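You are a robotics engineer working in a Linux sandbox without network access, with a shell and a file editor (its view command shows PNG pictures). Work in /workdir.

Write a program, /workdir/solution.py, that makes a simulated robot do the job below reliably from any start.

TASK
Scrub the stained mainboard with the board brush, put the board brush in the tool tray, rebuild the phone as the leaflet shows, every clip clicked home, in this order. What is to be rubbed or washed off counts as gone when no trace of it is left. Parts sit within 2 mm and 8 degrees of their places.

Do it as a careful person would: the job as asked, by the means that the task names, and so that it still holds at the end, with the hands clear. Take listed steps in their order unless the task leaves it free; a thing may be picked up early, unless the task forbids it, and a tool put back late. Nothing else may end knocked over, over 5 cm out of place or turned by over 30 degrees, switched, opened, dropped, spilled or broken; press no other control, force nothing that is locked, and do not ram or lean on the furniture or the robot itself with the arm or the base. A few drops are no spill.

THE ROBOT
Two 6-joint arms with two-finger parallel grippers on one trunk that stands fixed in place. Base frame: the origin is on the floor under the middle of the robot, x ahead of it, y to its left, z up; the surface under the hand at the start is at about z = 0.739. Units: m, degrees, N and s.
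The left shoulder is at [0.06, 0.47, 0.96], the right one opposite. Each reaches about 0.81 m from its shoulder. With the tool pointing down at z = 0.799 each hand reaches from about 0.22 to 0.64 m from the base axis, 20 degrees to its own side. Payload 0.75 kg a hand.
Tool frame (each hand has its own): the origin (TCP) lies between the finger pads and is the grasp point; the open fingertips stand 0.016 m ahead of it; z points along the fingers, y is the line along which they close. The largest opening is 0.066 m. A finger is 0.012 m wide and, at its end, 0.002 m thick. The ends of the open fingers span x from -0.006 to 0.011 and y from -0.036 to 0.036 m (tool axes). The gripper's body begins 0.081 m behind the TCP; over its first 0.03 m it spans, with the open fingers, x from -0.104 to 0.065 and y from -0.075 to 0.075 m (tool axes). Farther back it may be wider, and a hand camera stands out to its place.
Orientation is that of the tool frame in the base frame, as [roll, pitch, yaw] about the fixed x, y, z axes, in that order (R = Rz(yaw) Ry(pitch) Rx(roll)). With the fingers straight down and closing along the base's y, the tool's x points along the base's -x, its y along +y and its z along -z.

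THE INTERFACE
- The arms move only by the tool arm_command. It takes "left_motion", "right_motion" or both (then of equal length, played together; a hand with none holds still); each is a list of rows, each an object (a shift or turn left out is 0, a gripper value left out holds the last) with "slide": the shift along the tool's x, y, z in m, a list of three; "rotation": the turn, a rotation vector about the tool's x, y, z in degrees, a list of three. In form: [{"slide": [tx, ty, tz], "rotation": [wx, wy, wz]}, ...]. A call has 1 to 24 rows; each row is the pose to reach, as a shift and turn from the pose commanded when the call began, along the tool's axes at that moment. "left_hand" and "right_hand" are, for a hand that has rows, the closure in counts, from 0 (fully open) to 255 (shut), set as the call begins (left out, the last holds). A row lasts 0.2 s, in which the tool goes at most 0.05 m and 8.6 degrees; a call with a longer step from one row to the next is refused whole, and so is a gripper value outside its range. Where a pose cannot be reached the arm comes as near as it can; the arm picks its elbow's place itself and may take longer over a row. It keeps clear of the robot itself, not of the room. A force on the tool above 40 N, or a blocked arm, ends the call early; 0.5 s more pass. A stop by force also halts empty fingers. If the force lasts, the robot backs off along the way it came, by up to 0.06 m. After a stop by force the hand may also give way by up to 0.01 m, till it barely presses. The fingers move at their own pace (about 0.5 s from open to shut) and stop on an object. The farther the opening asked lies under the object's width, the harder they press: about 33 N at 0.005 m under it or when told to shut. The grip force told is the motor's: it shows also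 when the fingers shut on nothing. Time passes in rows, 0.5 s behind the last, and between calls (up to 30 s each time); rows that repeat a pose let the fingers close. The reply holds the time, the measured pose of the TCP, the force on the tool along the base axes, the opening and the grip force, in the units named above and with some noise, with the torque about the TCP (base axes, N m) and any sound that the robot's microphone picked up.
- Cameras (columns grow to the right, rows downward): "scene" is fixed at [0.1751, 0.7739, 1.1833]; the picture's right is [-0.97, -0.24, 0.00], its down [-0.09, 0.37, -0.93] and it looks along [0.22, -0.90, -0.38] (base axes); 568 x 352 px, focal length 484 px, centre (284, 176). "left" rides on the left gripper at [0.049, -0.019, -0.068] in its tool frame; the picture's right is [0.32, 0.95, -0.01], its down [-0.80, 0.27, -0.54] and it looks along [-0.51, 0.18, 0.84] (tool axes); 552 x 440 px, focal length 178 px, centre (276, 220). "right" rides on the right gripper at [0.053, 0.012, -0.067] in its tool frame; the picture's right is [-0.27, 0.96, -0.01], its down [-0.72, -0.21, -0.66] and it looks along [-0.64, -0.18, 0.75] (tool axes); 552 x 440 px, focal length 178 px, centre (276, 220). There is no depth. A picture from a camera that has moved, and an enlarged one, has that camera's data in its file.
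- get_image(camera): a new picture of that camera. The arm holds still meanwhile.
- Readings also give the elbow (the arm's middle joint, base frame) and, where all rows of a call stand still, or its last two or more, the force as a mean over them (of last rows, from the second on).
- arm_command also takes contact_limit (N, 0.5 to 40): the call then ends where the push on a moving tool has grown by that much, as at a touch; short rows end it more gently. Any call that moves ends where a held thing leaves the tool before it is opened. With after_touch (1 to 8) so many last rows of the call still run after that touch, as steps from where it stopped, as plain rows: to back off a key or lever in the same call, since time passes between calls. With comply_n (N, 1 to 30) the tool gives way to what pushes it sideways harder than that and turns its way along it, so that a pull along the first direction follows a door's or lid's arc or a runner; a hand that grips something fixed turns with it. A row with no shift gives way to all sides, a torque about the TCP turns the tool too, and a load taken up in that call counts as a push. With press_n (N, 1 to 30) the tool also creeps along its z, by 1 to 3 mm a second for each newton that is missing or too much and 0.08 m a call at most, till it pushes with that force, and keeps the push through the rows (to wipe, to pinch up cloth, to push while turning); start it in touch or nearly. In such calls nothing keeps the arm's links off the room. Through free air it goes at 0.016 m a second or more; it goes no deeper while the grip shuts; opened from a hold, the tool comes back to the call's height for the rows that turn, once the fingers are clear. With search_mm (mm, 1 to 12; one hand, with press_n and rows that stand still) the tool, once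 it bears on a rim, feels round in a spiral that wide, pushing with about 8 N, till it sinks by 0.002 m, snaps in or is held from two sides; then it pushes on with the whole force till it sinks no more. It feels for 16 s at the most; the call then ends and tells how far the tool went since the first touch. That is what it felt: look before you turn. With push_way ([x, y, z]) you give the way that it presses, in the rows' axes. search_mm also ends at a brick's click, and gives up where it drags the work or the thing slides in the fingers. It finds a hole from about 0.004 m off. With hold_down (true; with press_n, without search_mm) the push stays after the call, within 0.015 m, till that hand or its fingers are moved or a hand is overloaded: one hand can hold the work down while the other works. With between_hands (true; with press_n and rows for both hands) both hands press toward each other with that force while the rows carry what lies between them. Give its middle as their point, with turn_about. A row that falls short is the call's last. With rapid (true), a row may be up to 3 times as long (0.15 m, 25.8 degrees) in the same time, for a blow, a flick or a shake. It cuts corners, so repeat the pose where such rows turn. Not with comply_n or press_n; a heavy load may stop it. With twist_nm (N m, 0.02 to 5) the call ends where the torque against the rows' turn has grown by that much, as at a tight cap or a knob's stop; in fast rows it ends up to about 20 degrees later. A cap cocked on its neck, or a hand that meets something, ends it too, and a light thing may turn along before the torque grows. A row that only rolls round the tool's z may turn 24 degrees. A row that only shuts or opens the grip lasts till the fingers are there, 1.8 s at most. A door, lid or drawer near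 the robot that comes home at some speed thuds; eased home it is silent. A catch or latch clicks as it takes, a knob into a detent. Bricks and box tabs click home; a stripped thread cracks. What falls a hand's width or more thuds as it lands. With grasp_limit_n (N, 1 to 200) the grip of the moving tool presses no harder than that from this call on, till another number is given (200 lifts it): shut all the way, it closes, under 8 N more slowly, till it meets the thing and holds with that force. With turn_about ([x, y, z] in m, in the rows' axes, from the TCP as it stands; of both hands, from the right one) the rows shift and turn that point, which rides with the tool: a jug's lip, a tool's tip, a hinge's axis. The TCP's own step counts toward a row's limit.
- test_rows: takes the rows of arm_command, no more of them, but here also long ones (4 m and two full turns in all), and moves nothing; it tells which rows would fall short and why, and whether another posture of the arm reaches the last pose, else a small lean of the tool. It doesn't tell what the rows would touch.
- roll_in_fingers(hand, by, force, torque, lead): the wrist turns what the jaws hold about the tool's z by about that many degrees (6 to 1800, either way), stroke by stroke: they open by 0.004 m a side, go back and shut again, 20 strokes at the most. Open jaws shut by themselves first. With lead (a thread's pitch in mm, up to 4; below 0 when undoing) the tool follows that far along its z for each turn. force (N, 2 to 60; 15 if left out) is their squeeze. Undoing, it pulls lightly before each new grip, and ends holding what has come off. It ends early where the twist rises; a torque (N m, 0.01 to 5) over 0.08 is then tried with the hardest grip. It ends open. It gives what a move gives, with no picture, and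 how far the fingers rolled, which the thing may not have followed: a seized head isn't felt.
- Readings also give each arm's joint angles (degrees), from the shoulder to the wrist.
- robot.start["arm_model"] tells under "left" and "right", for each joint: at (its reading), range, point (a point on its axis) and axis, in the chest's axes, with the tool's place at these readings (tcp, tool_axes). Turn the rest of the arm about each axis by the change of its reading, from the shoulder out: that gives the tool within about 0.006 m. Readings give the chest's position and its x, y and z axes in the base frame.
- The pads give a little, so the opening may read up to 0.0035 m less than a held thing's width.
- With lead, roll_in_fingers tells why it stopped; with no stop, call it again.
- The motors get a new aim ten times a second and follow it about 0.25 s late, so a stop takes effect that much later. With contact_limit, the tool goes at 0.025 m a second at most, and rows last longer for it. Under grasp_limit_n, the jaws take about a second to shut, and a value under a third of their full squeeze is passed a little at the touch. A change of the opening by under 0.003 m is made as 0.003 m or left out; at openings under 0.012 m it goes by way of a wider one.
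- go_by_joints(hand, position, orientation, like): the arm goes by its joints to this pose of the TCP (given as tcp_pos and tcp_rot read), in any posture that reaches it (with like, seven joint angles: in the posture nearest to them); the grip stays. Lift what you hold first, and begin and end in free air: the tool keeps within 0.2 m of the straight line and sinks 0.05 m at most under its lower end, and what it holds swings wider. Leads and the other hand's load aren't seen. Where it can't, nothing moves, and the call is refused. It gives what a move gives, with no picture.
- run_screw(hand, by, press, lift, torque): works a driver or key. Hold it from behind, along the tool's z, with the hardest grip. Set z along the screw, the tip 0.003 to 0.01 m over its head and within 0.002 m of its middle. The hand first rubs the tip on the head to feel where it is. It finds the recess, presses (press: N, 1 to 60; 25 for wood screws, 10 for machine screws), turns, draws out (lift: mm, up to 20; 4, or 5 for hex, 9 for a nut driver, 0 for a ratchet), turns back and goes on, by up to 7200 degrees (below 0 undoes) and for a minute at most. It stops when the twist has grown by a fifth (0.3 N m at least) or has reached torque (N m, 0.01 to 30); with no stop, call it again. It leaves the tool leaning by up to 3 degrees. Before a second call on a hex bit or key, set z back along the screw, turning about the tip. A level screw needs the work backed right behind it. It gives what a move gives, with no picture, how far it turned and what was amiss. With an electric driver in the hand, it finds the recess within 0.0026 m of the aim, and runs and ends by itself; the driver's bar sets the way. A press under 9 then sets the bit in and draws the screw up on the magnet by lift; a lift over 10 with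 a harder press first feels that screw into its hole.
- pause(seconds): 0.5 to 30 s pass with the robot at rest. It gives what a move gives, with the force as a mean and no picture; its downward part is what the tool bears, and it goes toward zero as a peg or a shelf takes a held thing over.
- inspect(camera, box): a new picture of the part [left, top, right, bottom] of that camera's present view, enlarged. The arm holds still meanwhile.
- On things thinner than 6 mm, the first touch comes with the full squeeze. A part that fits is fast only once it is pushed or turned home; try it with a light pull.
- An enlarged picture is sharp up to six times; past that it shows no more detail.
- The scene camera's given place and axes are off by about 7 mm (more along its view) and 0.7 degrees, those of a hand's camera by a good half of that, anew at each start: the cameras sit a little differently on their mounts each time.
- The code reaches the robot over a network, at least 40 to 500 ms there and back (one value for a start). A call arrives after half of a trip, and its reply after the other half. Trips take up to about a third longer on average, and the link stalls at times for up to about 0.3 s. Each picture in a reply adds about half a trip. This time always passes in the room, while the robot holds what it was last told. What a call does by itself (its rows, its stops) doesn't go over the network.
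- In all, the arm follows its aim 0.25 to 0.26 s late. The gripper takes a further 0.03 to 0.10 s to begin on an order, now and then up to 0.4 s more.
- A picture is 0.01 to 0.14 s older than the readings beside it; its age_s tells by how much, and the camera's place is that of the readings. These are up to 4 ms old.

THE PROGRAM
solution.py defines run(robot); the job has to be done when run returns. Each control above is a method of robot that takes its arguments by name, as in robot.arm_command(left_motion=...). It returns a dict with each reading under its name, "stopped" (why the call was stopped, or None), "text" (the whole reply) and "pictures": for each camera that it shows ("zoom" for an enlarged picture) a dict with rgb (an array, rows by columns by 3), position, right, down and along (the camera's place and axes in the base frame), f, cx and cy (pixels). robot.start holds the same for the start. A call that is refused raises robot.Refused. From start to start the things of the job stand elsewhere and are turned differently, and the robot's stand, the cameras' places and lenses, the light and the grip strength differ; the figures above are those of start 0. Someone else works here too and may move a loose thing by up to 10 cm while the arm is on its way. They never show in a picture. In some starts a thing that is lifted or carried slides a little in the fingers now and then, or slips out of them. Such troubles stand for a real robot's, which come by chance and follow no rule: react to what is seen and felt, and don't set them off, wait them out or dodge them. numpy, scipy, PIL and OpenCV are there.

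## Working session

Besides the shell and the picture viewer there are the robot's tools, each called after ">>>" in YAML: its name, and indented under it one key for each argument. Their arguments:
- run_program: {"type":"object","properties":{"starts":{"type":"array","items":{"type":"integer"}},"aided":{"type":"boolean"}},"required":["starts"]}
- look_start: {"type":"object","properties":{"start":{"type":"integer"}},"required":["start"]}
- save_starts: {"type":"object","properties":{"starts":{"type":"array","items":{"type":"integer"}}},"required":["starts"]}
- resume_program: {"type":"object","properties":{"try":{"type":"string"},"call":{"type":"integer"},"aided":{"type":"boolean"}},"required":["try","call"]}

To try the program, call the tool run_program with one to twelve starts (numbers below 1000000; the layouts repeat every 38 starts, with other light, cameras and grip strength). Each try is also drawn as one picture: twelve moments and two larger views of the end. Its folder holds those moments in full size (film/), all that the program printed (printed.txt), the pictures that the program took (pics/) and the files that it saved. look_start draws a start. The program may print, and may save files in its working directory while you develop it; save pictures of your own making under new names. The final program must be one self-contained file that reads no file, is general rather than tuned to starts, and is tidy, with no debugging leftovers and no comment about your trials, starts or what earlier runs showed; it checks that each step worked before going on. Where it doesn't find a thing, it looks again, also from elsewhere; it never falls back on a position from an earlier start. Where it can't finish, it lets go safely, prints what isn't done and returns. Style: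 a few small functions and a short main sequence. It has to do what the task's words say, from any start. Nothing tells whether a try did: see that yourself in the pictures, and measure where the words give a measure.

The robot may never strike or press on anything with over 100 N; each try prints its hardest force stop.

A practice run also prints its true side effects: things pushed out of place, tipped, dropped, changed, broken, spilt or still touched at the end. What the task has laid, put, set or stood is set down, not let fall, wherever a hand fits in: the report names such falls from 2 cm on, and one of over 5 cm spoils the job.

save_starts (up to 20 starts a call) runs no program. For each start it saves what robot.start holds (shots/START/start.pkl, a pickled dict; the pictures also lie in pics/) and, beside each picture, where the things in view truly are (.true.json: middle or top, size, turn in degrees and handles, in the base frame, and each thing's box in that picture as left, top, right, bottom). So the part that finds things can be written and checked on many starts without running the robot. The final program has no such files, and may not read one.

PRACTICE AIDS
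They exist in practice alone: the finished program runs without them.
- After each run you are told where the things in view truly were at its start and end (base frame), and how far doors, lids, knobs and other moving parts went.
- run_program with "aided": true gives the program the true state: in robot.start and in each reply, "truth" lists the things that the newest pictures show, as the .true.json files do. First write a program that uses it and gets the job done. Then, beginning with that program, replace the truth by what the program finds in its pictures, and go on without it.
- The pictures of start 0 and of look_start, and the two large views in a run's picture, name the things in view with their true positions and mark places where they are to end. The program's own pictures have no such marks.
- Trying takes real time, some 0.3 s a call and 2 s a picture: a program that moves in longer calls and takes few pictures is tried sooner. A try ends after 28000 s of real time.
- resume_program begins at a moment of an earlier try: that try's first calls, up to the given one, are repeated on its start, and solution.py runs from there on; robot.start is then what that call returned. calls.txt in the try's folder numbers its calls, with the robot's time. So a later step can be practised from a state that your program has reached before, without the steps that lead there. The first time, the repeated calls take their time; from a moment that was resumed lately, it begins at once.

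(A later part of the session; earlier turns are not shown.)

```bash
cd /workdir; cat src/f_plan.py src/g_hand.py
```

```text
# ---------------------------------------------------------------- planning

CARRY = 46      # how high over the table the fingertips travel
BODY = np.c_[polygon(65, 25, 0, 50, -104, 25, -104, -25, 0, -50, 65, -25), np.full(6, -81)]    # the gripper's corners
CAMERA = np.array([51, 0, -68])
SHANKS = np.concatenate([Fingers(20).blades(length) for length in (25, 50)])[:, [4, 7]].reshape(-1, 3)


def hand_angles(T):
    """The yaw, the lean and the bank of a tool pose."""
    return heading(T[:, 1]) - 90, heading(-T[2, [2, 0]]), np.degrees(np.arcsin(T[2, 1]))


def spread(poses, points):
    """The points at each of many poses."""
    return points @ np.swapaxes(poses[..., :3, :3], -1, -2) + poses[..., None, :3, 3]


def off_trunk(T):
    """How far the gripper's body stays from the robot's own at these tool poses."""
    return (spread(T, BODY) @ [1, 0, 0.3]).min(-1) - 434


def strain(arm, T):
    """How awkward tool poses are for an arm; infinite where it cannot take them."""
    q = inverse(arm.side, T) - arm.offsets(np.array([0, 62, 45, 0, 45, 0]))
    _, lift, elbow, twist, bend, roll = np.moveaxis(abs(q), -1, 0)
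    lean = np.degrees(np.arccos(np.clip(-T[..., 2, 2], -1, 1)))
    terms = [lean / 40, (55 - elbow) / 15, (lift - 64) / 4, twist / 70, (28 - bend) / 15, roll / 300, 1 - off_trunk(T) / 35]
    possible = (lift < 70) & (elbow > 20) & (twist < 100) & (bend > 15) & (bend < 118) & (roll < 160) & (terms[-1] < 1)
    return np.where(possible, np.square(np.maximum(terms, 0)).sum(0), np.inf)


def effort(bench, T):
    """The strain of tool poses for each arm; infinite too where the hand would meet the jig or the trays."""
    cost = np.array([strain(arm, T) for arm in bench.arms])
    some = np.isfinite(cost).any(0)
    x, y, z = np.moveaxis(spread(inv(bench.phone.pose) @ T[some], np.r_[BODY, SHANKS]), -1, 0)
    blocked = ((abs(x) < 102) & (abs(y) < 60) & (z < 7)).any(1) | (z[:, :len(BODY)] < 16 - JIG).any(1)
    cost[:, some] += np.where(blocked, np.inf, 0)
    return cost


def aloft(arm, T, height=CARRY):
    return raised(T, max(0, arm.belief.table + height - apply(T, TIP)[2]))


def in_reach(arm, T, elbow=45):
    """The pose, shifted as far as it takes to keep the hand over the bench and the elbow bent."""
    T = pose([max(0, 25 - off_trunk(T)), max(0, arm.fence - T[1, 3]), 0]) @ T
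    inward = pose(-2 * unit((T[:3, 3] - SHOULDER[arm.side]) * [T[0, 3] > 330, 1, 0]))
    while arm.joints_for(T)[2] < elbow:
        T = inward @ T
    return T


def route(arm, A, B):
    """Tool poses from A to B along which the wrist stays within its limits and a held thing stays level."""
    (yaw_a, *tilts_a), (yaw_b, *tilts_b) = hand_angles(A), hand_angles(B)
    q_a, q_b = arm.joints_for(A), arm.joints_for(B)
    turn = wrap(yaw_b - yaw_a)
    for turn in (turn, turn - np.copysign(360, turn)):
        a, b = np.r_[apply(A, TIP), yaw_a, tilts_a], np.r_[apply(B, TIP), yaw_a + turn, tilts_b]
        stops = np.linspace(a, b, int(max(norm((b - a)[:3]) / 29, norm((b - a)[3:]) / 6.3)) + 2)
        path = [in_reach(arm, hand_pose(s[:3], *s[3:]), min(40, q_a[2], q_b[2])) for s in stops[1:-1]] + [B]
        q = np.array([q_a] + [arm.joints_for(T) for T in path])
        if abs(np.diff(q, axis=0)).max() < 45 and abs(q[1:, [3, 5]]).max() < 172 and q[:, 4].max() < 124:
            return path
    return None


def pinch(lean, depth):
    """The tool pose with the blades centred on the origin and their lowest corner so far under it."""
    T = hand_pose(0 * Z, 0, lean)
    T = raised(T, -depth - lowest(T))
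    blade = apply(T, np.r_[BLADE_END[1:3], BLADE_END[1:3] + 30 * BLADE_TAPER[1:3]])
    corner = blade[:2, 2].argmin()
    sides = [np.interp(0, blade[i, 2] + [0, 1e-3, 2e-3], blade[i, 0]) for i in ([corner, 0, 2], [corner, 1, 3])]
    return pose(-np.mean(sides) * X) @ T


def on_posts(item, table):
    return tilt(item.pose) < 10 and (POST + TRAY) / 2 < item.pose[2, 3] - table < JIG


def ground(item, table):
    """The height of what is under the fingers beside an item."""
    return item.foot - (POST - TRAY) * on_posts(item, table)


def lies_true(item):
    """Whether an item is so large and flat that its tilt can be trusted, and the hand has to follow it."""
    return isinstance(item, Part) and not item.small


def grasps(item, table):
    """All ways to pinch an item where it lies: tool poses, widths, and what speaks against each, anywhere and here."""
    options, floor, raised_up = [], ground(item, table), on_posts(item, table)
    for grip in HANDLE_GRIPS[1:3] if item.roll else item.grips:
        centre, closing = apply(item.pose, [grip.x, grip.y, item.waist]), (item.pose @ spin(grip.yaw * Z))[:3, 1]
        slope = closing[2] * (lies_true(item) and abs(closing[2]) < 0.55)
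        jaws = pose(centre, (heading(closing) - 90) * Z) @ spin(np.degrees(np.arcsin(slope)) * X)
        fingers = Fingers(grip.width + 6).outline()[::7]
        for lean in range(-40, 51, 5):
            T = pinch(lean, min(item.depth, grip.depth, centre[2] - abs(slope) * grip.width / 2 - floor))
            for flip, shift in product((0, 180), (0,) if item.thin else (0, -3.5, 3.5)):
                G = jaws @ spin(flip * Z) @ pose(shift * X) @ T
                on_item = inv(item.pose) @ G
                crowded = 1e3 * (grip.against >= 3) if raised_up else 25 * item.clutter(apply(on_item, fingers))
                missed = sum(np.exp(-(norm(as_vector(inv(on_item) @ M)[3:]) / 25) ** 2) for M in item.misses)
                edge_on = item.thin * (max(0, 28 - abs(apply(on_item, CAMERA)[2])) / 6) ** 2
                options.append((G, grip.width, grip.against + abs(shift) / 4,
                                15 * closing[2] ** 2 + crowded + 2 * missed + edge_on))
    return [np.array(column) for column in zip(*options)]


def hindrance(phone, T, widths):
    """How far fingers round things of these widths have to stay over the tool poses T, to clear what is in the phone."""
    tips = spread(inv(phone.pose) @ T, np.array([np.concatenate(Fingers(width + 3).blades(4)) for width in widths]))
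    near, over = (abs(tips[..., :2]) < [80, 40]).all(-1).any(-1), np.zeros(T.shape[:-2])
    over[near] = np.maximum(0, -phone.shape.clearance(tips[near], 2.5))
    return over


def easiest(bench, cost, starts, ends, widths):
    """Of the ways to carry, indexed by arm, end and grasp, the cheapest that a wrist can follow."""
    for a, end, g in zip(*np.unravel_index(np.argsort(cost, None)[:150], cost.shape)):
        arm = bench.arms[a]
        if np.isfinite(cost[a, end, g]) and route(arm, aloft(arm, starts[g]), aloft(arm, ends[end, g])):
            return Carry(arm, starts[g], widths[g], ends[end, g], end, cost[a, end, g])
    return Carry(None, None, 0, None, 0, np.inf)


Carry = namedtuple("Carry", "arm start width end goal cost")


def plan_carry(bench, item, goals, stops=()):
    """The first leg of the easiest way to one of the goals, if need be by way of stops on the table."""
    starts, widths, against, here = grasps(item, bench.belief.table)
    ends = np.array([*goals, *stops])[:, None] @ inv(item.pose if lies_true(item) else level(item.pose)) @ starts
    cost, is_stop = effort(bench, ends), np.arange(len(ends)) >= len(goals)
    cost[:, ~is_stop] += (hindrance(bench.phone, ends[~is_stop], widths) / 3) ** 2
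    here += hindrance(bench.phone, starts, widths) ** 2
    rest = np.where(is_stop, np.inf, 0)
    for _ in range(2):
        onward = (cost + rest[:, None]).min(1, keepdims=True) + against
        rest[is_stop] = 1.5 + 1.5 * item.thin + 2 * item.stops_made + (cost + onward).min((0, 2))[is_stop]
    rest += norm(ends[:, 0, :3, 1] - starts[0, :3, 1], axis=1) * item.shape.radius / 150
    return easiest(bench, (effort(bench, starts) + against + here)[:, None] + cost + rest[:, None], starts, ends, widths)


def plan_turn(bench, item, stops):
    """The carry to one of the stops that turns an item farthest toward upright."""
    starts, widths, against, here = grasps(item, bench.belief.table)
    here += hindrance(bench.phone, starts, widths) ** 2
    options = [(stop[:3, 3] + height * Z, heading(stop[:3, 3] - shoulder), lean) for stop in stops[::len(stops) // 6 + 1]
               for shoulder in SHOULDER.values() for lean in range(-45, 61, 5) for height in (8, 14, 20)]
    ends = np.array([hand_pose(*option) for option in options])
    up = unit(item.pose[:3, 2] @ starts[:, :3, :3] * [1, 0, 1])
    askew = np.degrees(np.arccos(np.clip(ends[:, 2, :3] @ up.T, -1, 1)))
    release = effort(bench, ends) + [(tip[2] - bench.belief.table) / 15 for tip, _, _ in options]
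    cost = (effort(bench, starts) + against + here)[:, None] + release[..., None] + askew / 12 + 5 * (askew > 91)
    return easiest(bench, cost, starts, np.broadcast_to(ends[:, None], (*askew.shape, 4, 4)), widths)


def plan_leg(bench, item, goals):
    """The next carry on an item's way to one of the goals, and whether it is the last."""
    if item.roll:
        return plan_carry(bench, item, raised(bench.stops(item), 4) @ spin(-55 * np.sign(item.roll) * X)), False
    if tilt(item.pose) > (12 if item.shape.radius < 25 else 50):
        return plan_turn(bench, item, bench.stops(item)), False
    if tilt(item.pose) > 12:
        return plan_carry(bench, item, bench.stops(item)), False
    carry = plan_carry(bench, item, goals)
    if carry.cost > 3 + 2 * item.stops_made:
        carry = plan_carry(bench, item, goals, bench.stops(item))
    item.stops_made += carry.goal >= len(goals)
    return carry, carry.goal < len(goals)


def plan_touch(bench, part):
    """The arm, the tool pose and the opening that best bring a corner of each fingertip onto a part in the phone."""
    T = bench.phone.pose @ part.nearest_seat(inv(bench.phone.pose) @ part.pose)
    point = np.r_[apply(part.pose, part.button)[:2], apply(T, part.button)[2]]
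    options = [(hand_pose(point, heading(part.pose[:, 0]) + yaw, lean) @ pose([-TIP_WIDTH / 2 * np.sign(lean), 0, 0.2]),
                (part.span / (abs(spin(yaw * Z)[:2, 1]) + 1e-6)).min())
               for yaw in range(0, 360, 15) for lean in (-20, -12, 12, 16, 20, 25, 30, 35, 40, 45, 50)]
    room = np.array([bench.phone.shape.clearance(apply(inv(bench.phone.pose) @ G, Fingers(opening).outline()[::3]), 1.5)
                     for G, opening in options])
    poses = np.array([G for G, _ in options])
    cost = (effort(bench, poses) + 3 * np.minimum(room - 0.3, 0) ** 2
            + [np.minimum(strain(arm, raised(poses, -30)), 20) + 0.5 * (arm is not bench.arm) for arm in bench.arms])
    if not np.isfinite(cost.min()):
        raise Trouble(f"no fingertip gets to the {part.name}")
    a, k = np.unravel_index(cost.argmin(), cost.shape)
    return bench.arms[a], *options[k]


# ---------------------------------------------------------------- handling

JIG_PLAY = [.5, .5, 0, 0, 0, .4]    # how far a touch may shift and turn the frame in the jig


def travel(arm, T, **options):
    """Bring the tool to a pose over the things on the table."""
    start, end = aloft(arm, arm.tool), aloft(arm, T)
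    path = route(arm, start, end)
    if path:
        return arm.go(start, *path, T, pace=16 if arm.load else 30, **options)
    if arm.load:
        raise Trouble(f"the wrist cannot turn the {arm.load.name} that far")
    arm.go(in_reach(arm, aloft(arm, start, 130)))
    arm.swing(in_reach(arm, aloft(arm, end, 130)))
    arm.go(end, T, **options)


def overlook(arm, point, distance, turn=0, least_lean=0):
    """A tool pose that points at the point from this high over it, leaning as little as the arm's reach allows."""
    yaw = heading(point - SHOULDER[arm.side])
    options = np.array([hand_pose(point, yaw, lean) @ spin(turn * Z) @ pose([-8, 0, -distance / np.cos(np.radians(lean))])
                        for lean in range(least_lean, 55, 5)])
    return in_reach(arm, options[np.argmin(strain(arm, options) + np.arange(len(options)) / 4)], 30)


def viewpoint(arm, T, point, side):
    """A tool pose turned like T, from which the camera sees the point past the fingers, so many degrees to one side."""
    T = aloft(arm, T)
    eye, ray = (T @ arm.mount)[:3, 3], T[:3, :3] @ np.tan(np.radians([-12, side, 45]))
    return in_reach(arm, pose(point - eye - ray * (point - eye)[2] / ray[2]) @ T, 30)


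def look(arm, thing, **options):
    arm.snap(thing.middle, 2 * thing.shape.radius + 16 + 2 * options.get("within", 0))
    return arm.see(thing, **options)


def follow(arm, thing):
    """Look at a thing again, trusting this view most for where it lies across."""
    arm.belief.loosen(thing.slot, [.4, .4, .1, 0, 0, .2])
    if not look(arm, thing, least=0.25):
        raise Trouble(f"the {thing.name} is not where it was")


def examine(arm, thing, T, hiding=(), spare=0):
    """Measure where a thing is from two sides, with the hand turned as in T. So many of the views may fail."""
    for side, within in ((-20, 12), (20, 5)):
        travel(arm, viewpoint(arm, T, apply(T, TIP), side), opening=None if arm.load else 66)
        if thing.shape.radius > 60:
            arm.snap(apply(T, TIP), 100)
        spare -= not look(arm, thing, within=within, hiding=hiding)
        if spare < 0:
            raise Trouble(f"the {thing.name} is not where it was")


def tied(T, thing):
    """A function that gives the pose T, shifted and turned about the vertical as the thing has been since."""
    then = thing.pose
    return lambda: pose(thing.pose[:3, 3], heading((thing.pose @ inv(then))[:, 0]) * Z) @ pose(-then[:3, 3]) @ T


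def feel_ground(arm, item):
    """Set the open fingers down on either side of an item, and so learn how high it lies."""
    floor = ground(item, arm.belief.table)
    arm.rise(floor + 0.5 - arm.lowest, pace=4)
    arm.push(5, arm.tool)
    DEBUG.say("FEEL", item.name, "%.2f" % (arm.lowest - floor), "lean %.0f" % hand_angles(arm.tool)[1], arm.side, arm.force)
    if (-3 if floor < arm.belief.table + JIG else -1.2) < arm.lowest - floor < 3:
        arm.belief.feel(arm, item, arm.lowest - floor)
    arm.push(0.5, arm.tool)


def feel_middle(arm, part, T):
    """Touch the middle of a broad part with the hand turned as in T, and so learn how high it lies."""
    button = apply(part.pose, part.button)
    T = pose(button - apply(T, TIP)) @ T
    higher = touch(arm, raised(T, button[2] - lowest(T)), 20)
    DEBUG.say("FEEL", part.name, "%.2f" % higher, "lean %.0f" % hand_angles(arm.tool)[1], arm.side, arm.force)
    arm.belief.feel(arm, part, higher)
    arm.rise(12, pace=5)


def reach_round(item, carry):
    """Bring the open fingers round an item. Gives the pose in the tool's axes that it will have once they shut."""
    arm, table, grasp, pads = carry.arm, carry.arm.belief.table, tied(carry.start, item), fingertips(carry.width)
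    examine(arm, item, grasp())
    item.misses.append(inv(item.pose) @ grasp())
    raised_up, in_phone, is_part = on_posts(item, table), item.foot > table + JIG + 1.5, isinstance(item, Part)
    flat = abs(wrap(tilt(item.pose), 180)) < max(3, 150 / max(15, item.shape.radius))
    if raised_up and is_part and item.broad:
        feel_middle(arm, item, grasp())
    opening = carry.width + 8 + 5 * raised_up - 3 * in_phone
    above = 3 + apply(item.pose, item.shape.hull)[:, 2].max() - lowest(grasp())
    arm.go(aloft(arm, grasp()), raised(grasp(), above + 3), opening=opening)
    follow(arm, item)
    arm.steer(raised(grasp(), above), pads, 1, 2, 15, turn=0.6 if item.thin else 2.5)
    item.loose = True
    if is_part and flat and (item.thin or not in_phone) and not (raised_up and item.shape.radius > 40):
        feel_ground(arm, item)
    goal = lowest(grasp(), opening)
    if item.thin and not flat:
        arm.rise(goal - 1.5 - arm.lowest, pace=3)
    elif goal > ground(item, table) + 0.6 or abs(arm.lowest - goal) > 1.5:
        arm.rise(goal - arm.lowest, pace=4)
        follow(arm, item)
        arm.steer(grasp(), pads * [0.3, 0.5, 1], 0.7 if item.small else 1.3, 0.4 - 0.18 * item.thin + item.roughness[2], 20)
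    else:
        follow(arm, item)
    DEBUG.say("before", as_vector(inv(grasp()) @ arm.tool), "low %.2f" % (arm.lowest - item.foot), arm.force)
    return nudge(as_vector(inv(arm.tool) @ grasp()) * [1, 0, 1, 0, 1, 0]) @ inv(grasp()) @ item.pose


def pick(item, carry):
    """Pinch an item as planned, and lift it. Tells whether the fingers have it squarely."""
    arm, held = carry.arm, reach_round(item, carry)
    height = arm.tip[2]
    arm.grip(0, 6, force=3 * (arm.lowest < ground(item, arm.belief.table) + 0.5), grasp_limit_n=15)
    DEBUG.say("SHUT %s %.1f of %.1f" % (item.name, arm.opening, carry.width))
    squarely = abs(arm.opening + 0.7 - carry.width) < (1.5 if item.small else 3.5)
    if arm.opening < 0.5 * min(carry.width, 12) or not squarely and item.foot > arm.belief.table + POST - 4:
        raise Trouble(f"the fingers missed the {item.name}")
    arm.belief.put(item, held, item.roughness + [.5, .5, .2, 1, 1, 1.5], arm)
    arm.load = item
    look(arm, item)
    arm.rise(20)
    DEBUG.say("rose %.1f" % (arm.tip[2] - height))
    if arm.tip[2] < height + 14.5:
        arm.rise(height - arm.tip[2], pace=4)
        let_go(arm, item.place, np.full(6, 3))
        raise Trouble(f"the {item.name} does not come away freely")
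    item.misses.clear()
    return squarely


def check_load(arm):
    """Measure how the load sits in the fingers, where it may have slid."""
    item, before, slide = arm.load, arm.load.pose, np.array([3, 3, 3, 12, 12, 4])
    arm.snap(item.middle, 2 * item.shape.radius + 22)
    (T, _, S), view = arm.belief.expect(arm, item), arm.sight()[0]
    still = fit(view, item.shape, T, S + np.diag(0.04 * slide) ** 2)[0]
    slid = max(fit(view, item.shape, T, S + np.diag(slide) ** 2, hint)[0] for hint in arm.hints(item, 9))
    DEBUG.say("  load %.2f %.2f" % (still, slid))
    for share in (1,) if slid > max(0.4, still + 0.12) else (0.04, 0.2, 1):
        arm.belief.loosen(item.slot, share * slide)
        if arm.see(item, 0.18, within=9 * (share == 1)):
            break
    else:
        raise Trouble(f"the {item.name} is not to be seen in the fingers")
    if tilt(inv(before) @ item.pose) > 22:
        raise Trouble(f"the {item.name} has swung round in the fingers")


def let_go(arm, T, doubt):
    """Open the fingers a little, expect their load at T, and draw them away: sideways first, if one is under it."""
    item, arm.load = arm.load, None
    arm.belief.put(item, T, doubt)
    arm.grip(arm.opening + 4.5 + 5 * item.roughness[1])
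    if abs(hand_angles(arm.tool)[2]) > 30:
        arm.go(pose(-25 * unit(arm.tool[:3, 2] * [1, 1, 0]) + 3 * Z) @ arm.tool, pace=4)
    arm.rise(15)


def set_down(arm, T, floor):
    """Bring the load to the tool pose T, or as near as keeps it and the fingers just off the floor, and let it go."""
    item = arm.load
    lowest = apply(T, np.r_[apply(item.pose, item.shape.hull), BLADE_END])[:, 2].min()
    T = raised(T, max(0, floor + 0.5 - lowest))
    travel(arm, raised(T, 8))
    arm.steer(raised(T, 6), [TIP], 3, 2, 5)
    arm.rise(apply(T, TIP)[2] - arm.tip[2], pace=3)
    let_go(arm, raised(item.place, floor - item.foot), [2, 2, 1, 3, 3, 3])


def rub(arm, spot, width):
    """Stroke the held brush to and fro along the x of the pose spot, working across this width."""
    held = inv(arm.load.pose @ BRISTLES)
    T = spot @ pose(-width / 2 * Y) @ held
    travel(arm, raised(T, 10), opening=0, grasp_limit_n=200)
    arm.steer(raised(T, 6), [TIP], 1.5, 2, 6)
    arm.rise(-9, pace=3)
    arm.push(3, arm.tool)
    spot = raised(spot, arm.tip[2] - apply(T, TIP)[2])
    floor = arm.tip[2] - 3
    strokes = [spot @ pose([9 * (-1) ** k, y, 0]) @ held
               for k, y in enumerate(np.arange(-width / 2 - 2, width / 2 + 4, 0.5).clip(-width / 2, width / 2 + 1))]
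    for k in range(0, len(strokes), 7):
        arm.go(*strokes[k:k + 7], pace=7, force=3)
        DEBUG.say("  rub", apply(inv(spot) @ arm.load.place, BRISTLES[:3, 3]), arm.force, arm.opening)
        if arm.tip[2] < floor or arm.opening < 5:
            raise Trouble(f"the {arm.load.name} gives way in the fingers")
    arm.rise(12, pace=4)
    check_load(arm)


def lay_in(arm, phone, seat):
    """Hold the load just over its seat in the phone and let it go."""
    part, corners = arm.load, arm.load.shape.corners()
    gap, play = 1.5, 0.7 if part.thin and part.clip else 0.5

    def over(gap):
        T = seat @ inv(part.pose)
        points = np.vstack([apply(T, Fingers(arm.opening + wider).outline()) for wider in (0, 2.5, 4.5)]
                           + [apply(seat, part.shape.hull)])
        return phone.pose @ raised(T, gap + max(1.8, -phone.shape.clearance(points, 1)))

    def check():
        arm.snap((phone.pose @ seat)[:3, 3], 120)
        check_load(arm)
        arm.belief.loosen(phone.slot, [.2, .2, 0, 0, 0, .15])
        arm.see(phone, hiding=[part])

    arm.belief.loosen(phone.slot, JIG_PLAY)
    examine(arm, phone, over(20), [part], spare=1)
    arm.go(over(15), over(6))
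    check()
    for _ in range(3):
        if not arm.steer(over(gap), apply(part.pose, corners), 0.6 * play, 0.9, 25):
            gap += 0.6
        check()
        DEBUG.say("hover", as_vector(inv(phone.pose @ seat) @ part.place), arm.force)
        if abs(apply(part.place, corners) - apply(phone.pose @ seat, corners))[:, :2].max() < play:
            break
    let_go(arm, phone.pose @ raised(seat, 1.4), [.7, .7, 1.5, 3, 3, 2])


def misfit(arm, phone, part):
    """Look at a part in the phone from three sides. Gives the motion from its seat to where it lies, if it is seen."""
    shape, seat, sights = part.shape, part.nearest_seat(inv(phone.pose) @ part.pose), []
    arm.belief.loosen(phone.slot, JIG_PLAY)
    for turn in np.array([100, 0, -100]) * np.copysign(1, arm.q[5] * MIRROR[arm.side][5]):
        T = overlook(arm, part.middle, 30 + shape.radius / 2, turn)
        travel(arm, viewpoint(arm, T, part.middle, 20), opening=66)
        arm.snap(part.middle, 2 * shape.radius + 24)
        seen = look(arm, phone, within=4, hiding=[part])
        sights.append((arm.sight()[0], inv(phone.seen) if seen else inv(phone.pose) @ arm.eye))
    view, eye = sights[0]
    survey = Survey(view, inv(eye) @ raised(seat, shape.face + 1), shape.radius + 5 * shape.step + 5, shape.step)
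    starts = seat, inv(phone.pose) @ part.pose, eye @ survey.find(shape, range(-24, 25, 3))[0][1]
    doubt = 1.2, 1.2, .6, 40 / shape.radius, 40 / shape.radius, 3
    quality, T = max((triangulate(shape, sights, start, 0.5, doubt) for start in starts), key=first)
    DEBUG.misfit(arm, part, seat, sights, quality, T, off_colour(shape, sights, T))
    if quality < 0.33:
        return None
    arm.belief.put(part, phone.pose @ T, np.ones(6))
    return as_vector(inv(seat) @ T) * [1, 1, 1, 1, 1, part.fold < 24]


def touch(arm, T, opening):
    """Set the fingertips down lightly at the pose T. Gives how far over it they come to rest."""
    travel(arm, raised(T, 10), opening=opening)
    for allowed in (1, 1.1, 1.2, 1.4, 1.7, np.inf):
        arm.steer(raised(T, 5), fingertips(opening, 0), 0.6, 1, 15)
        arm.rise(apply(T, TIP)[2] - arm.tip[2] - 0.5, pace=3)
        if norm((arm.tip - apply(T, TIP))[:2]) < allowed + opening / 10:
            break
        arm.rise(5)
    arm.push(2.5, arm.tool)
    return arm.lowest - lowest(T)


def press(arm, limit):
    """Bear down harder and harder, up to a force or a step past a click, or till the fingertips slide off."""
    T, clicks, out = arm.tool, arm.clicks, []
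    for force in range(7, limit + 10, 5):
        clicked = arm.clicks > clicks
        arm.push(force, T)
        out.append("%d:%.1f/%d%s" % (force, (arm.tip - apply(T, TIP))[2], arm.force[2], "C" * (arm.clicks - clicks)))
        if clicked or arm.force[2] > limit or norm(arm.tip - apply(T, TIP)) > 3.5:
            break
    DEBUG.say("press", np.round(hand_angles(T)), (arm.tip - apply(T, TIP)) @ spin(hand_angles(T)[0] * Z)[:3, :3], *out)
    arm.push(0, T)
```

```bash
cd /workdir; cat src/h_bench.py src/i_job.py
```

```text
# --------------------------------------------------------------- the bench

class Scan:
    """A sharp picture of a square of the table from high above, kept to be searched."""

    def __init__(self, arm, aim, height=290, turn=0):
        aim, self.half = np.r_[aim[:2], arm.belief.table + POST], 0.43 * (height + 85)
        travel(arm, overlook(arm, aim, height, turn), opening=66)
        self.plane = pose(aim - self.half / 5 * unit(arm.tool[:3, 0] * [1, 1, 0]))
        arm.snap()
        for corner in box(self.half, self.half):
            arm.snap(apply(self.plane, [*corner, 0]), 1.3 * self.half)
        self.view, eye = arm.sight()[0].flattened(inv(arm.eye) @ self.plane, self.half + 35, 0.7)
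        self.eye = arm.eye @ eye
        self.spots = self.survey(1.6).spots(8)
        DEBUG.scan(self, arm)

    def survey(self, cell, spot=None):
        plane, half = (inv(self.eye) @ self.plane, self.half + 30 * cell) if spot is None else (spot, 16)
        return Survey(self.view, plane, half, cell, TRAY_WHITE)

    def find(self, thing):
        """Where a thing may lie, as (likeness, pose)."""
        shape, lies = thing.shape, thing.lies(1.6)
        if shape.radius < 12:
            found = [max((self.survey(0.7, spot).find(shape, yaws, 1, attitude)[0] for attitude, yaws in lies[:2]), key=first)
                     for spot in self.spots]
        else:
            found = self.survey(np.clip(shape.radius / 30, 1.2, 2)).find(shape, lies[0][1], 2)
        return [(likeness, self.eye @ T) for likeness, T in found]


class Watch:
    """A sight of the table all along the way of a carry, to tell by later where a thing has got to."""

    def __init__(self, item, carry):
        self.item, self.arm, self.origin = item, carry.arm, item.middle
        self.ends = np.array([item.middle, apply(carry.end, TIP)])
        self.ends[:, 2] = carry.arm.belief.table + POST
        self.before = self.look()

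    def look(self):
        arm, middle, way = self.arm, self.ends.mean(0), self.ends[1] - self.ends[0]
        travel(arm, overlook(arm, middle, 260, wrap(heading(middle - SHOULDER[arm.side]) + 90 - heading(way), 180)), opening=66)
        arm.snap()
        for point in np.linspace(*self.ends, 1 + round(norm(way) / 150)):
            arm.snap(point, 280)
        return arm.sight()

    def changes(self):
        """Points at which something has come or gone, the thing's old place last."""
        radius, after = self.item.shape.radius, self.look()
        DEBUG.watch(self, after)
        points = changes(self.before, after, pose(self.ends.mean(0)), np.ptp(self.ends, axis=0).max() / 2 + 160, radius)
        return sorted(points[:4], key=lambda point: norm((point - self.origin)[:2]) < 3 + radius / 2)


def candidates(scans, thing, passed):
    """Points where the scans suggest a thing, the likeliest first, but none near the points passed."""
    points = []
    for likeness, T in sorted((found for scan in scans for found in scan.find(thing)), key=first, reverse=True):
        if all(norm((T[:3, 3] - point)[:2]) > 12 for point in points + passed):
            points.append(apply(T, thing.shape.face * Z))
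    return points


class Bench:
    """The two arms and what they know of the things before them."""

    def __init__(self, robot):
        self.belief = Belief(739)
        self.arms, self.arm = [Arm(robot, self.belief, side) for side in ("left", "right")], None
        self.phone, self.parts = Thing("phone frame", Shape(JIG_TOP + FRAME)), phone_parts()
        self.brush = Item("board brush", 1, HEAD_GRIP, 11, 5)
        self.brush.roughness = np.array([1.5, 0.7, 1.5, 8, 1, 0.7])
        self.brush.sides = {roll: Shape(prisms) for roll, prisms in BRUSH_SIDES.items()}
        self.fitted, self.scans, self.emptied, self.room, self.watch = list(FRAME), [], [], None, None

    @property
    def clicks(self):
        return sum(arm.clicks for arm in self.arms)

    def use(self, arm):
        """Make this the working arm, and take the other one out of its way."""
        if arm is not self.arm:
            if self.arm:
                self.arm.go(aloft(self.arm, self.arm.tool), in_reach(self.arm, aloft(self.arm, self.arm.tool, 130), 60))
            self.arm = None
            for each in sorted(self.arms, key=lambda a: a is arm):
                each.swing(hand_pose([330, (0.6 if each is arm else 0.85) * SHOULDER[each.side][1], 930], 0))
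            self.arm = arm
        return arm

    def arm_for(self, point):
        spans = [norm((point - SHOULDER[arm.side])[:2]) for arm in self.arms]
        return self.use(self.arm if self.arm and spans[self.arms.index(self.arm)] < 640 else self.arms[np.argmin(spans)])

    def find_phone(self, arm):
        for aim in ((440, -50), (420, -250), (420, 150)):
            for likeness, T in Scan(arm, aim).find(self.phone):
                DEBUG.say("phone?", likeness, as_vector(T))
                self.belief.put(self.phone, raised(T, self.belief.table + JIG - T[2, 3]), [30, 30, 0, .02, .02, 5])
                travel(arm, overlook(arm, T[:3, 3], 160))
                if look(arm, self.phone, least=0.55, within=40, yaws=np.add.outer([0, 180], [-6, -3, 0, 3, 6]).ravel()):
                    return
        raise Trouble("the phone frame is not to be seen")

    def view_fingers(self, arm):
        """Learn where the camera sits from its view of the fingers."""
        good = 0
        for x, share in ((330, 0.32), (380, 0.6), (350, 0.1)):
            travel(arm, overlook(arm, np.r_[x, share * SHOULDER[arm.side][1], self.belief.table], 90))
            for opening in (33.13, 66, 8.02):
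                arm.grip(opening)
                arm.fingers.shape = Fingers(opening - 0.1)
                for side in (-1, 1) if opening > 30 else (0,):
                    arm.snap(apply(arm.tool, TIP + [0, side * opening / 2, -5]), 45)
                good += arm.see(arm.fingers, 0.65) > 0
            if good > 1:
                return
        raise Trouble(f"the {arm.side} camera does not make out the fingers")

    def calibrate(self, arm):
        """Learn the errors of an arm's joints from views of the phone."""
        self.view_fingers(arm)
        good = 0
        for distance, turn, lean in 2 * [(120, 0, 10), (85, 70, 0), (65, -60, 15), (55, 0, 35), (60, 0, -10)]:
            travel(arm, overlook(arm, self.phone.pose[:3, 3], distance if good else 120, turn, lean), opening=66)
            for x in (-45, 45):
                arm.snap(apply(self.phone.pose, x * X), 120)
            good += arm.see(self.phone, 0.55, within=40) > 0
            if good == 5:
                return
        raise Trouble(f"the {arm.side} camera does not make out the phone frame")

    def survey(self, turn=0):
        """Scans of the whole bench."""
        scans = []
        for arm in sorted(self.arms, key=lambda a: a is not self.arm):
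            inner, outer = self.phone.pose[1, 3] + ([130, 380] if arm.side == "left" else [-110, -290])
            for aim in ((290, inner), (460, inner), (630, inner), (610, outer), (440, outer), (270, outer)):
                scans.append(Scan(self.use(arm), aim, turn=turn))
        return scans

    def get_bearings(self):
        for arm in self.arms:
            self.belief.loosen(arm.slot, self.belief.ARM_DOUBT)
        self.find_phone(self.use(self.arms[1]))
        for arm in self.arms[::-1]:
            self.calibrate(self.use(arm))
            arm.fence = self.phone.pose[1, 3] - 420
            DEBUG.say("cal", self.belief.state[arm.slot], self.belief.table, as_vector(self.phone.pose))
        self.scans = self.survey()
        self.stops(self.brush)

    # finding things

    def landing(self, eye, point):
        """Where a small thing that an eye sees in line with a point lies: on the jig, or else down by the trays."""
        high, low = (eye + (point - eye) * (self.belief.table + height - eye[2]) / (point - eye)[2]
                     for height in (JIG + 7, TRAY + 2))
        return high if (abs(apply(inv(self.phone.pose), high)[:2]) < [97, 55]).all() else low

    def leads(self, item):
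        """Where to look for an item: points, the score that it takes there, and whether to look from high up first."""
        if item.pose is None:
            yield from ((point, 1.1, True) for point in candidates(self.scans, item, self.emptied)[:5])
        else:
            last = item.middle
            yield last, 1.1, False
            if self.watch and self.watch.item is item:
                self.use(self.watch.arm)
                yield from [(self.landing(self.arm.eye[:3, 3], point), 0.8, False) for point in self.watch.changes()]
            for turn in (0, 70):
                scan = Scan(self.arm_for(last), last, 240, turn)
                yield from ((point, 1.1, True) for point in candidates([scan], item, [])[:3])
        item.loose = True
        for turn in (25, -25):
            yield from ((point, 1.1, True) for point in candidates(self.survey(turn), item, [])[:7])

    def inspect(self, item, point, height, within):
        """Look at a point from two sides. Gives the score and the pose of the item there, and the sights."""
        arm, sights = self.arm_for(point), []
        for side in (-17, 17):
            travel(arm, viewpoint(arm, overlook(arm, point, height), point, side), opening=66)
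            arm.snap(point, 2 * item.shape.radius + 65)
            sights.append(arm.sight())
        results = []
        for roll in item.sides if item.loose else [0]:
            item.shape = item.sides[roll]
            results.append((*recognise(item, sights, point, within), roll))
        score, T, item.roll = max(results, key=first)
        item.shape = item.sides[item.roll]
        DEBUG.inspected(self, item, point, height, score, T, sights)
        doubtful = item.small and score > 0.8 and (score < 1.2 or tilt(T) > 20) and within > 12
        rivals = [part for part in self.parts if doubtful and part.small and part is not item]
        if not -8 < T[2, 3] - self.belief.table < 40 or any(recognise(rival, sights, T[:3, 3], 3)[0] > score for rival in rivals):
            score = 0
        return score * (item.loose or tilt(T) < 25), T, sights

    def locate(self, item):
        """Find an item and measure how it lies."""
        for point, least, doubtful in self.leads(item):
            for height in [280] * doubtful + [45 + item.shape.radius]:
                score, T, sights = self.inspect(item, point, height, 20 if least > 1 else 5 + item.shape.radius / 3)
                point = apply(T, item.shape.face * Z)
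                if score < (0.85 if height == 280 else least):
                    break
            else:
                slope = min(np.ptp(apply(T, item.shape.corners())[:, 2]) - 1, T[2, 3] - self.belief.table)
                flat = tilt(T) < 20 and slope < item.shape.radius / 20
                self.belief.put(item, level(T) if flat else T, [1.5, 1.5, 1.5, *[0.2 if flat else 3] * 2, 2])
                item.clutter = Clutter(item, sights)
                self.emptied.append(point)
                return
        raise Lost(f"the {item.name} is nowhere to be seen")

    def find_tool_tray(self):
        """The pose of the floor of the long green tray, and its length and width."""
        for shift in ((-170, -170), (-170, -270), (-170, -50), (-70, -170), (-170, 150), (0, -300)):
            aim = np.maximum(self.phone.pose[:3, 3] + [*shift, 0], [280, -np.inf, 0])
            scan = Scan(self.arm_for(aim), aim, 330, heading(aim - SHOULDER[self.arm.side]))
            red, green, blue = cv2.split(np.log(scan.survey(1).image))
            mask = cv2.morphologyEx(np.uint8((green > red + 0.3) & (green > blue + 0.15)), cv2.MORPH_OPEN, np.ones((3, 3)))
            for contour in cv2.findContours(mask, cv2.RETR_EXTERNAL, cv2.CHAIN_APPROX_SIMPLE)[0]:
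                centre, size, yaw = cv2.minAreaRect(contour)
                if 195 < max(size) < 280 and 45 < min(size) < 90:
                    centre = apply(scan.plane, [*np.subtract(centre, len(mask) / 2), TRAY - POST])
                    DEBUG.say("tray", centre, np.round(size), round(yaw), )
                    return pose(centre, (yaw + 90 * (size[1] > size[0])) * Z), np.array([max(size), min(size)])
        raise Lost("the tool tray is nowhere to be seen")

    def stops(self, item):
        """Level poses of an item on bare table, which is told by the colour around the jig."""
        if not self.arm.load:
            aim = self.phone.pose[:3, 3] * [0.75, 0.4, 0]
            scan = Scan(self.arm, aim, 330, heading(aim - SHOULDER[self.arm.side]))
            survey = scan.survey(3)
            hue = np.log(cv2.GaussianBlur(survey.image, (0, 0), 0.7)) @ [[1, 0, 0], [-1, 1, 0.25], [0, -1, 0]]
            self.grid = np.diag([1 / 3, 1 / 3, 1, 1]) @ pose(np.full(3, 1.5 * len(hue))) @ inv(scan.plane)
            rim = self.cells(apply(self.phone.pose, np.c_[disc(2) * [135, 95], np.zeros(32)]), hue)
            bare = norm(hue - np.median(hue[rim][survey.shown[rim]], 0), axis=2) < 0.13
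            bare = np.uint8(bare & survey.shown & ((features(survey.image)[..., 2:] ** 2).sum(2) < 0.3))
            if item.pose is not None and apply(item.pose, item.shape.corners())[:, 2].max() < self.belief.table + 3:
                own = apply(item.pose, item.shape.corners() + 11 * np.sign(item.shape.corners()))
                cv2.fillPoly(bare, [np.int32(apply(self.grid, own)[:, :2])], 1)
            self.room = 3 * np.subtract(*(cv2.distanceTransform(mask, cv2.DIST_L2, 3) for mask in (bare, 1 - bare)))
            DEBUG.room(survey.image, self.room)
        random, corners = np.random.default_rng(len(self.emptied)), item.shape.corners()
        spots = random.uniform([230, -260, self.belief.table], [self.phone.pose[0, 3] + 30, 260, self.belief.table], (4000, 3))
        spots = spots[np.argsort(-self.room[self.cells(spots, self.room)].clip(0, 30), kind="stable")[:400]]
        places = np.array([pose(spot, yaw * Z) for spot in spots for yaw in np.arange(random.uniform(0, 15), 360 / item.fold, 15)])
        outline = np.concatenate([np.linspace(corners, np.roll(corners, k, 0), 10) for k in (1, 2)]).reshape(-1, 3)
        room = self.room[self.cells(spread(places, outline), self.room)].min(1)
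        return random.permutation(places[room >= min(14, np.sort(room)[-60 - 60 * item.stops_made:][0])])[:240]

    def cells(self, points, image):
        cells = apply(self.grid, points).astype(int).clip(0, len(image) - 1)
        return cells[..., 1], cells[..., 0]


# ----------------------------------------------------------------- the job

TRIES = 6
MISHAPS = Trouble, ValueError, IndexError, cv2.error     # the last three come of pictures that show too little


def take(bench, item, goals):
    """Get an item that has been located into a hand that can bring it to one of the goals. Gives that carry."""
    for _ in range(10):
        carry, direct = plan_leg(bench, item, goals)
        if carry.arm is None:
            raise Trouble(f"no arm can carry the {item.name} to its place")
        DEBUG.say("plan", item.name, carry.arm.side, "direct" if direct else "STOP", np.round(hand_angles(carry.start)),
                  np.round(hand_angles(carry.end)), carry.width, "cost %.1f" % carry.cost)
        bench.use(carry.arm)
        bench.watch = Watch(item, carry)
        if pick(item, carry) and direct:
            check_load(carry.arm)
            return carry
        if direct:
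            raise Trouble(f"the {item.name} sits askew in the fingers")
        set_down(carry.arm, carry.end, bench.belief.table)
        bench.locate(item)
    raise Trouble(f"the {item.name} does not come to lie the right way")


def recover(bench):
    """After a step that failed: get the working hand empty and into free air."""
    arm = bench.arm
    if arm is None:
        return
    item = arm.load
    if item and arm.opening > 2 and "left the tool" not in str(arm.reply["stopped"]):
        arm.rise(8)
        arm.swing(in_reach(arm, aloft(arm, arm.tool), 30))
        ends = bench.stops(item) @ inv(level(item.place)) @ arm.tool
        cost = effort(bench, ends)[bench.arms.index(arm)]
        for k in np.argsort(cost)[:np.isfinite(cost).sum()]:
            if route(arm, arm.tool, aloft(arm, ends[k])):
                return set_down(arm, ends[k], bench.belief.table)
    if item:
        arm.load = None
        bench.belief.put(item, raised(item.place, bench.belief.table + TRAY - item.foot), np.full(6, 10))
    arm.grip(min(66, arm.opening + 6))
    arm.rise(max(10, bench.belief.table + 60 - arm.tip[2]), pace=8)
    arm.swing(in_reach(arm, raised(arm.tool, 10), 30))


def persist(bench, step, *arguments):
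    """Try a step till it works."""
    for attempt in range(TRIES):
        try:
            if attempt:
                recover(bench)
            return step(bench, *arguments)
        except MISHAPS as trouble:
            DEBUG.trouble(trouble)
            if attempt == TRIES - 1:
                raise


def stains(arm, board, T):
    """Look at the board past the brush from two sides. Gives the points of it that are brown."""
    points = []
    for side in (-30, 30):
        travel(arm, viewpoint(arm, T, apply(board.pose, BOARD_MIDDLE), side))
        if look(arm, board, within=8, hiding=[arm.load]):
            image, shown = top_view(arm.view, inv(arm.eye) @ board.pose @ pose(2.5 * Z), 33, 0.5)
            red, green, blue = cv2.split(np.log(image))
            grid = np.dstack(np.meshgrid(*2 * [np.arange(-33, 33, 0.5)]))
            open_board = np.all([board.shape.label(grid + shift) == 1 for shift in disc(3)[::4]], 0)
            brown = shown & open_board & (green > blue + 0.3) & (abs(red - green - 0.17) < 0.22)
            points.append(grid[cv2.blur(np.float32(brown), (5, 5)) > 0.5])
    DEBUG.say("stains", [len(p) for p in points])
    if not points:
        raise Trouble(f"the {board.name} is not where it was")
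    return np.concatenate(points)


def scrub(bench, board):
    """Brush the board till no stain shows, and lay the brush back."""
    brush = bench.brush
    bench.locate(board)
    middle = apply(board.pose, BOARD_MIDDLE)
    yaw = heading(min((middle - shoulder for shoulder in SHOULDER.values()), key=norm))
    bench.locate(brush)
    carry = take(bench, brush, [pose(middle, yaw * Z) @ inv(BRISTLES)])
    stains(carry.arm, board, carry.end)
    spot, width = BOARD_MIDDLE, 26
    for _ in range(4):
        rub(carry.arm, pose(apply(board.pose, spot), yaw * Z), width)
        left = stains(carry.arm, board, carry.end)
        if not len(left):
            return set_down(carry.arm, carry.start, bench.belief.table)
        spot, width = np.r_[left.mean(0), spot[2]], 14
    raise Trouble(f"the stain does not come off the {board.name}")


def stow(bench, brush):
    """Put the brush in the tool tray."""
    brush.grips, brush.waist = HANDLE_GRIPS, 8
    tray, _ = bench.find_tool_tray()
    bench.locate(brush)
    carry = take(bench, brush, [tray @ pose(y * Y, yaw * Z) for y in (-5, 0, 5) for yaw in (0, 180)])
    set_down(carry.arm, carry.end, tray[2, 3])
    tray, size = bench.find_tool_tray()
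    bench.locate(brush)
    if (abs(apply(inv(tray) @ brush.pose, brush.shape.corners())) > [*size / 2, 8]).any():
        raise Trouble(f"the {brush.name} does not lie in the tool tray")


def lay_finger_on(bench, part):
    """Touch a part in the phone. Gives how much higher it feels than it will be when it is home."""
    arm, T, opening = plan_touch(bench, part)
    aim = tied(T, bench.phone)
    examine(bench.use(arm), bench.phone, T, [part], spare=2)
    height = touch(arm, aim(), opening)
    DEBUG.say("touch", arm.side, arm.tip - apply(aim(), TIP), "height %.2f" % height)
    return height


def settle(bench, part):
    """Slide a part that lies about its seat into it and press it, till it looks right and has clicked or lies low."""
    radius, pressed, slips = part.shape.radius, False, 0
    for attempt in range(9):
        clicked = part.clip and bench.clicks > part.clicks_before
        if clicked and not part.thin:
            return
        error = misfit(bench.arm, bench.phone, part)
        if error is None or slips == 2:
            part.laid = clicked
            raise Trouble(f"the {part.name} is not at its seat")
        askew = max(norm(error[:2]) / 1.15, norm(error[3:5]) / (2 + 60 / radius), abs(error[5]) / 4)
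        if clicked and askew < 1.5 + 0.1 * attempt:
            return
        if askew > 3 + radius / 8:
            break
        height = lay_finger_on(bench, part)
        arm, home = bench.arm, not part.clip and max(askew, height / (0.45 + radius / 100)) < 1 + attempt / 12
        if height < -1.5:
            home, slips = False, slips + 1
        elif not home and (askew > 1 or pressed and (norm(error[:2]) > 0.5 or not part.clip)):
            way = part.pose[:3, :2] @ (np.radians([error[4], -error[3]]) * radius / 2 - error[:2])
            arm.drag(unit(way * [1, 1, 0]) * (norm(error[:2]) + (0 if part.thin and part.clip else 0.7)), -error[5])
            pressed = False
        elif not home:
            press(arm, 30 if part.clip else 20 if part.small else 10)
            pressed = True
        arm.rise(12, pace=5)
        if home:
            return
    part.stuck = not (part.clip and bench.clicks > part.clicks_before)
    raise Trouble(f"the {part.name} does not go home")


def install(bench, part):
    """Put a part in the phone. One that lies about its seat already is only taken out if it is stuck there."""
    phone = bench.phone
    phone.shape = Shape(JIG_TOP * part.broad + bench.fitted)
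    if part.clicks_before is None:
        part.clicks_before = bench.clicks
    if not part.laid:
        bench.locate(part)
    if part.stuck or not part.laid:
        part.laid = part.stuck = False
        carry = take(bench, part, [phone.pose @ seat for seat in part.seats])
        lay_in(carry.arm, phone, part.seats[carry.goal])
        part.laid = True
    settle(bench, part)
    part.loose = False
    bench.fitted += moved(part.shape.prisms, part.nearest_seat(inv(phone.pose) @ part.pose))


def steps(bench):
    """The job, as what each step is called, its function and what that is about."""
    board = next(part for part in bench.parts if "mainboard" in part.name)
    return ([("looking over the bench", Bench.get_bearings), (f"scrubbing the {board.name}", scrub, board),
             (f"putting away the {bench.brush.name}", stow, bench.brush)]
            + [(f"fitting the {part.name}", install, part) for part in bench.parts])


def run(robot):
    bench = Bench(robot)
    to_do = steps(bench)
    try:
        while to_do:
            persist(bench, *to_do[0][1:])
            to_do.pop(0)
        print("The job is done.")
    except (Lost, *MISHAPS) as mishap:
        print(f"Giving up, as {mishap}. Not done: {', '.join(step[0] for step in to_do)}.")
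    with suppress(*MISHAPS):
        persist(bench, recover)
        bench.use(None)
```

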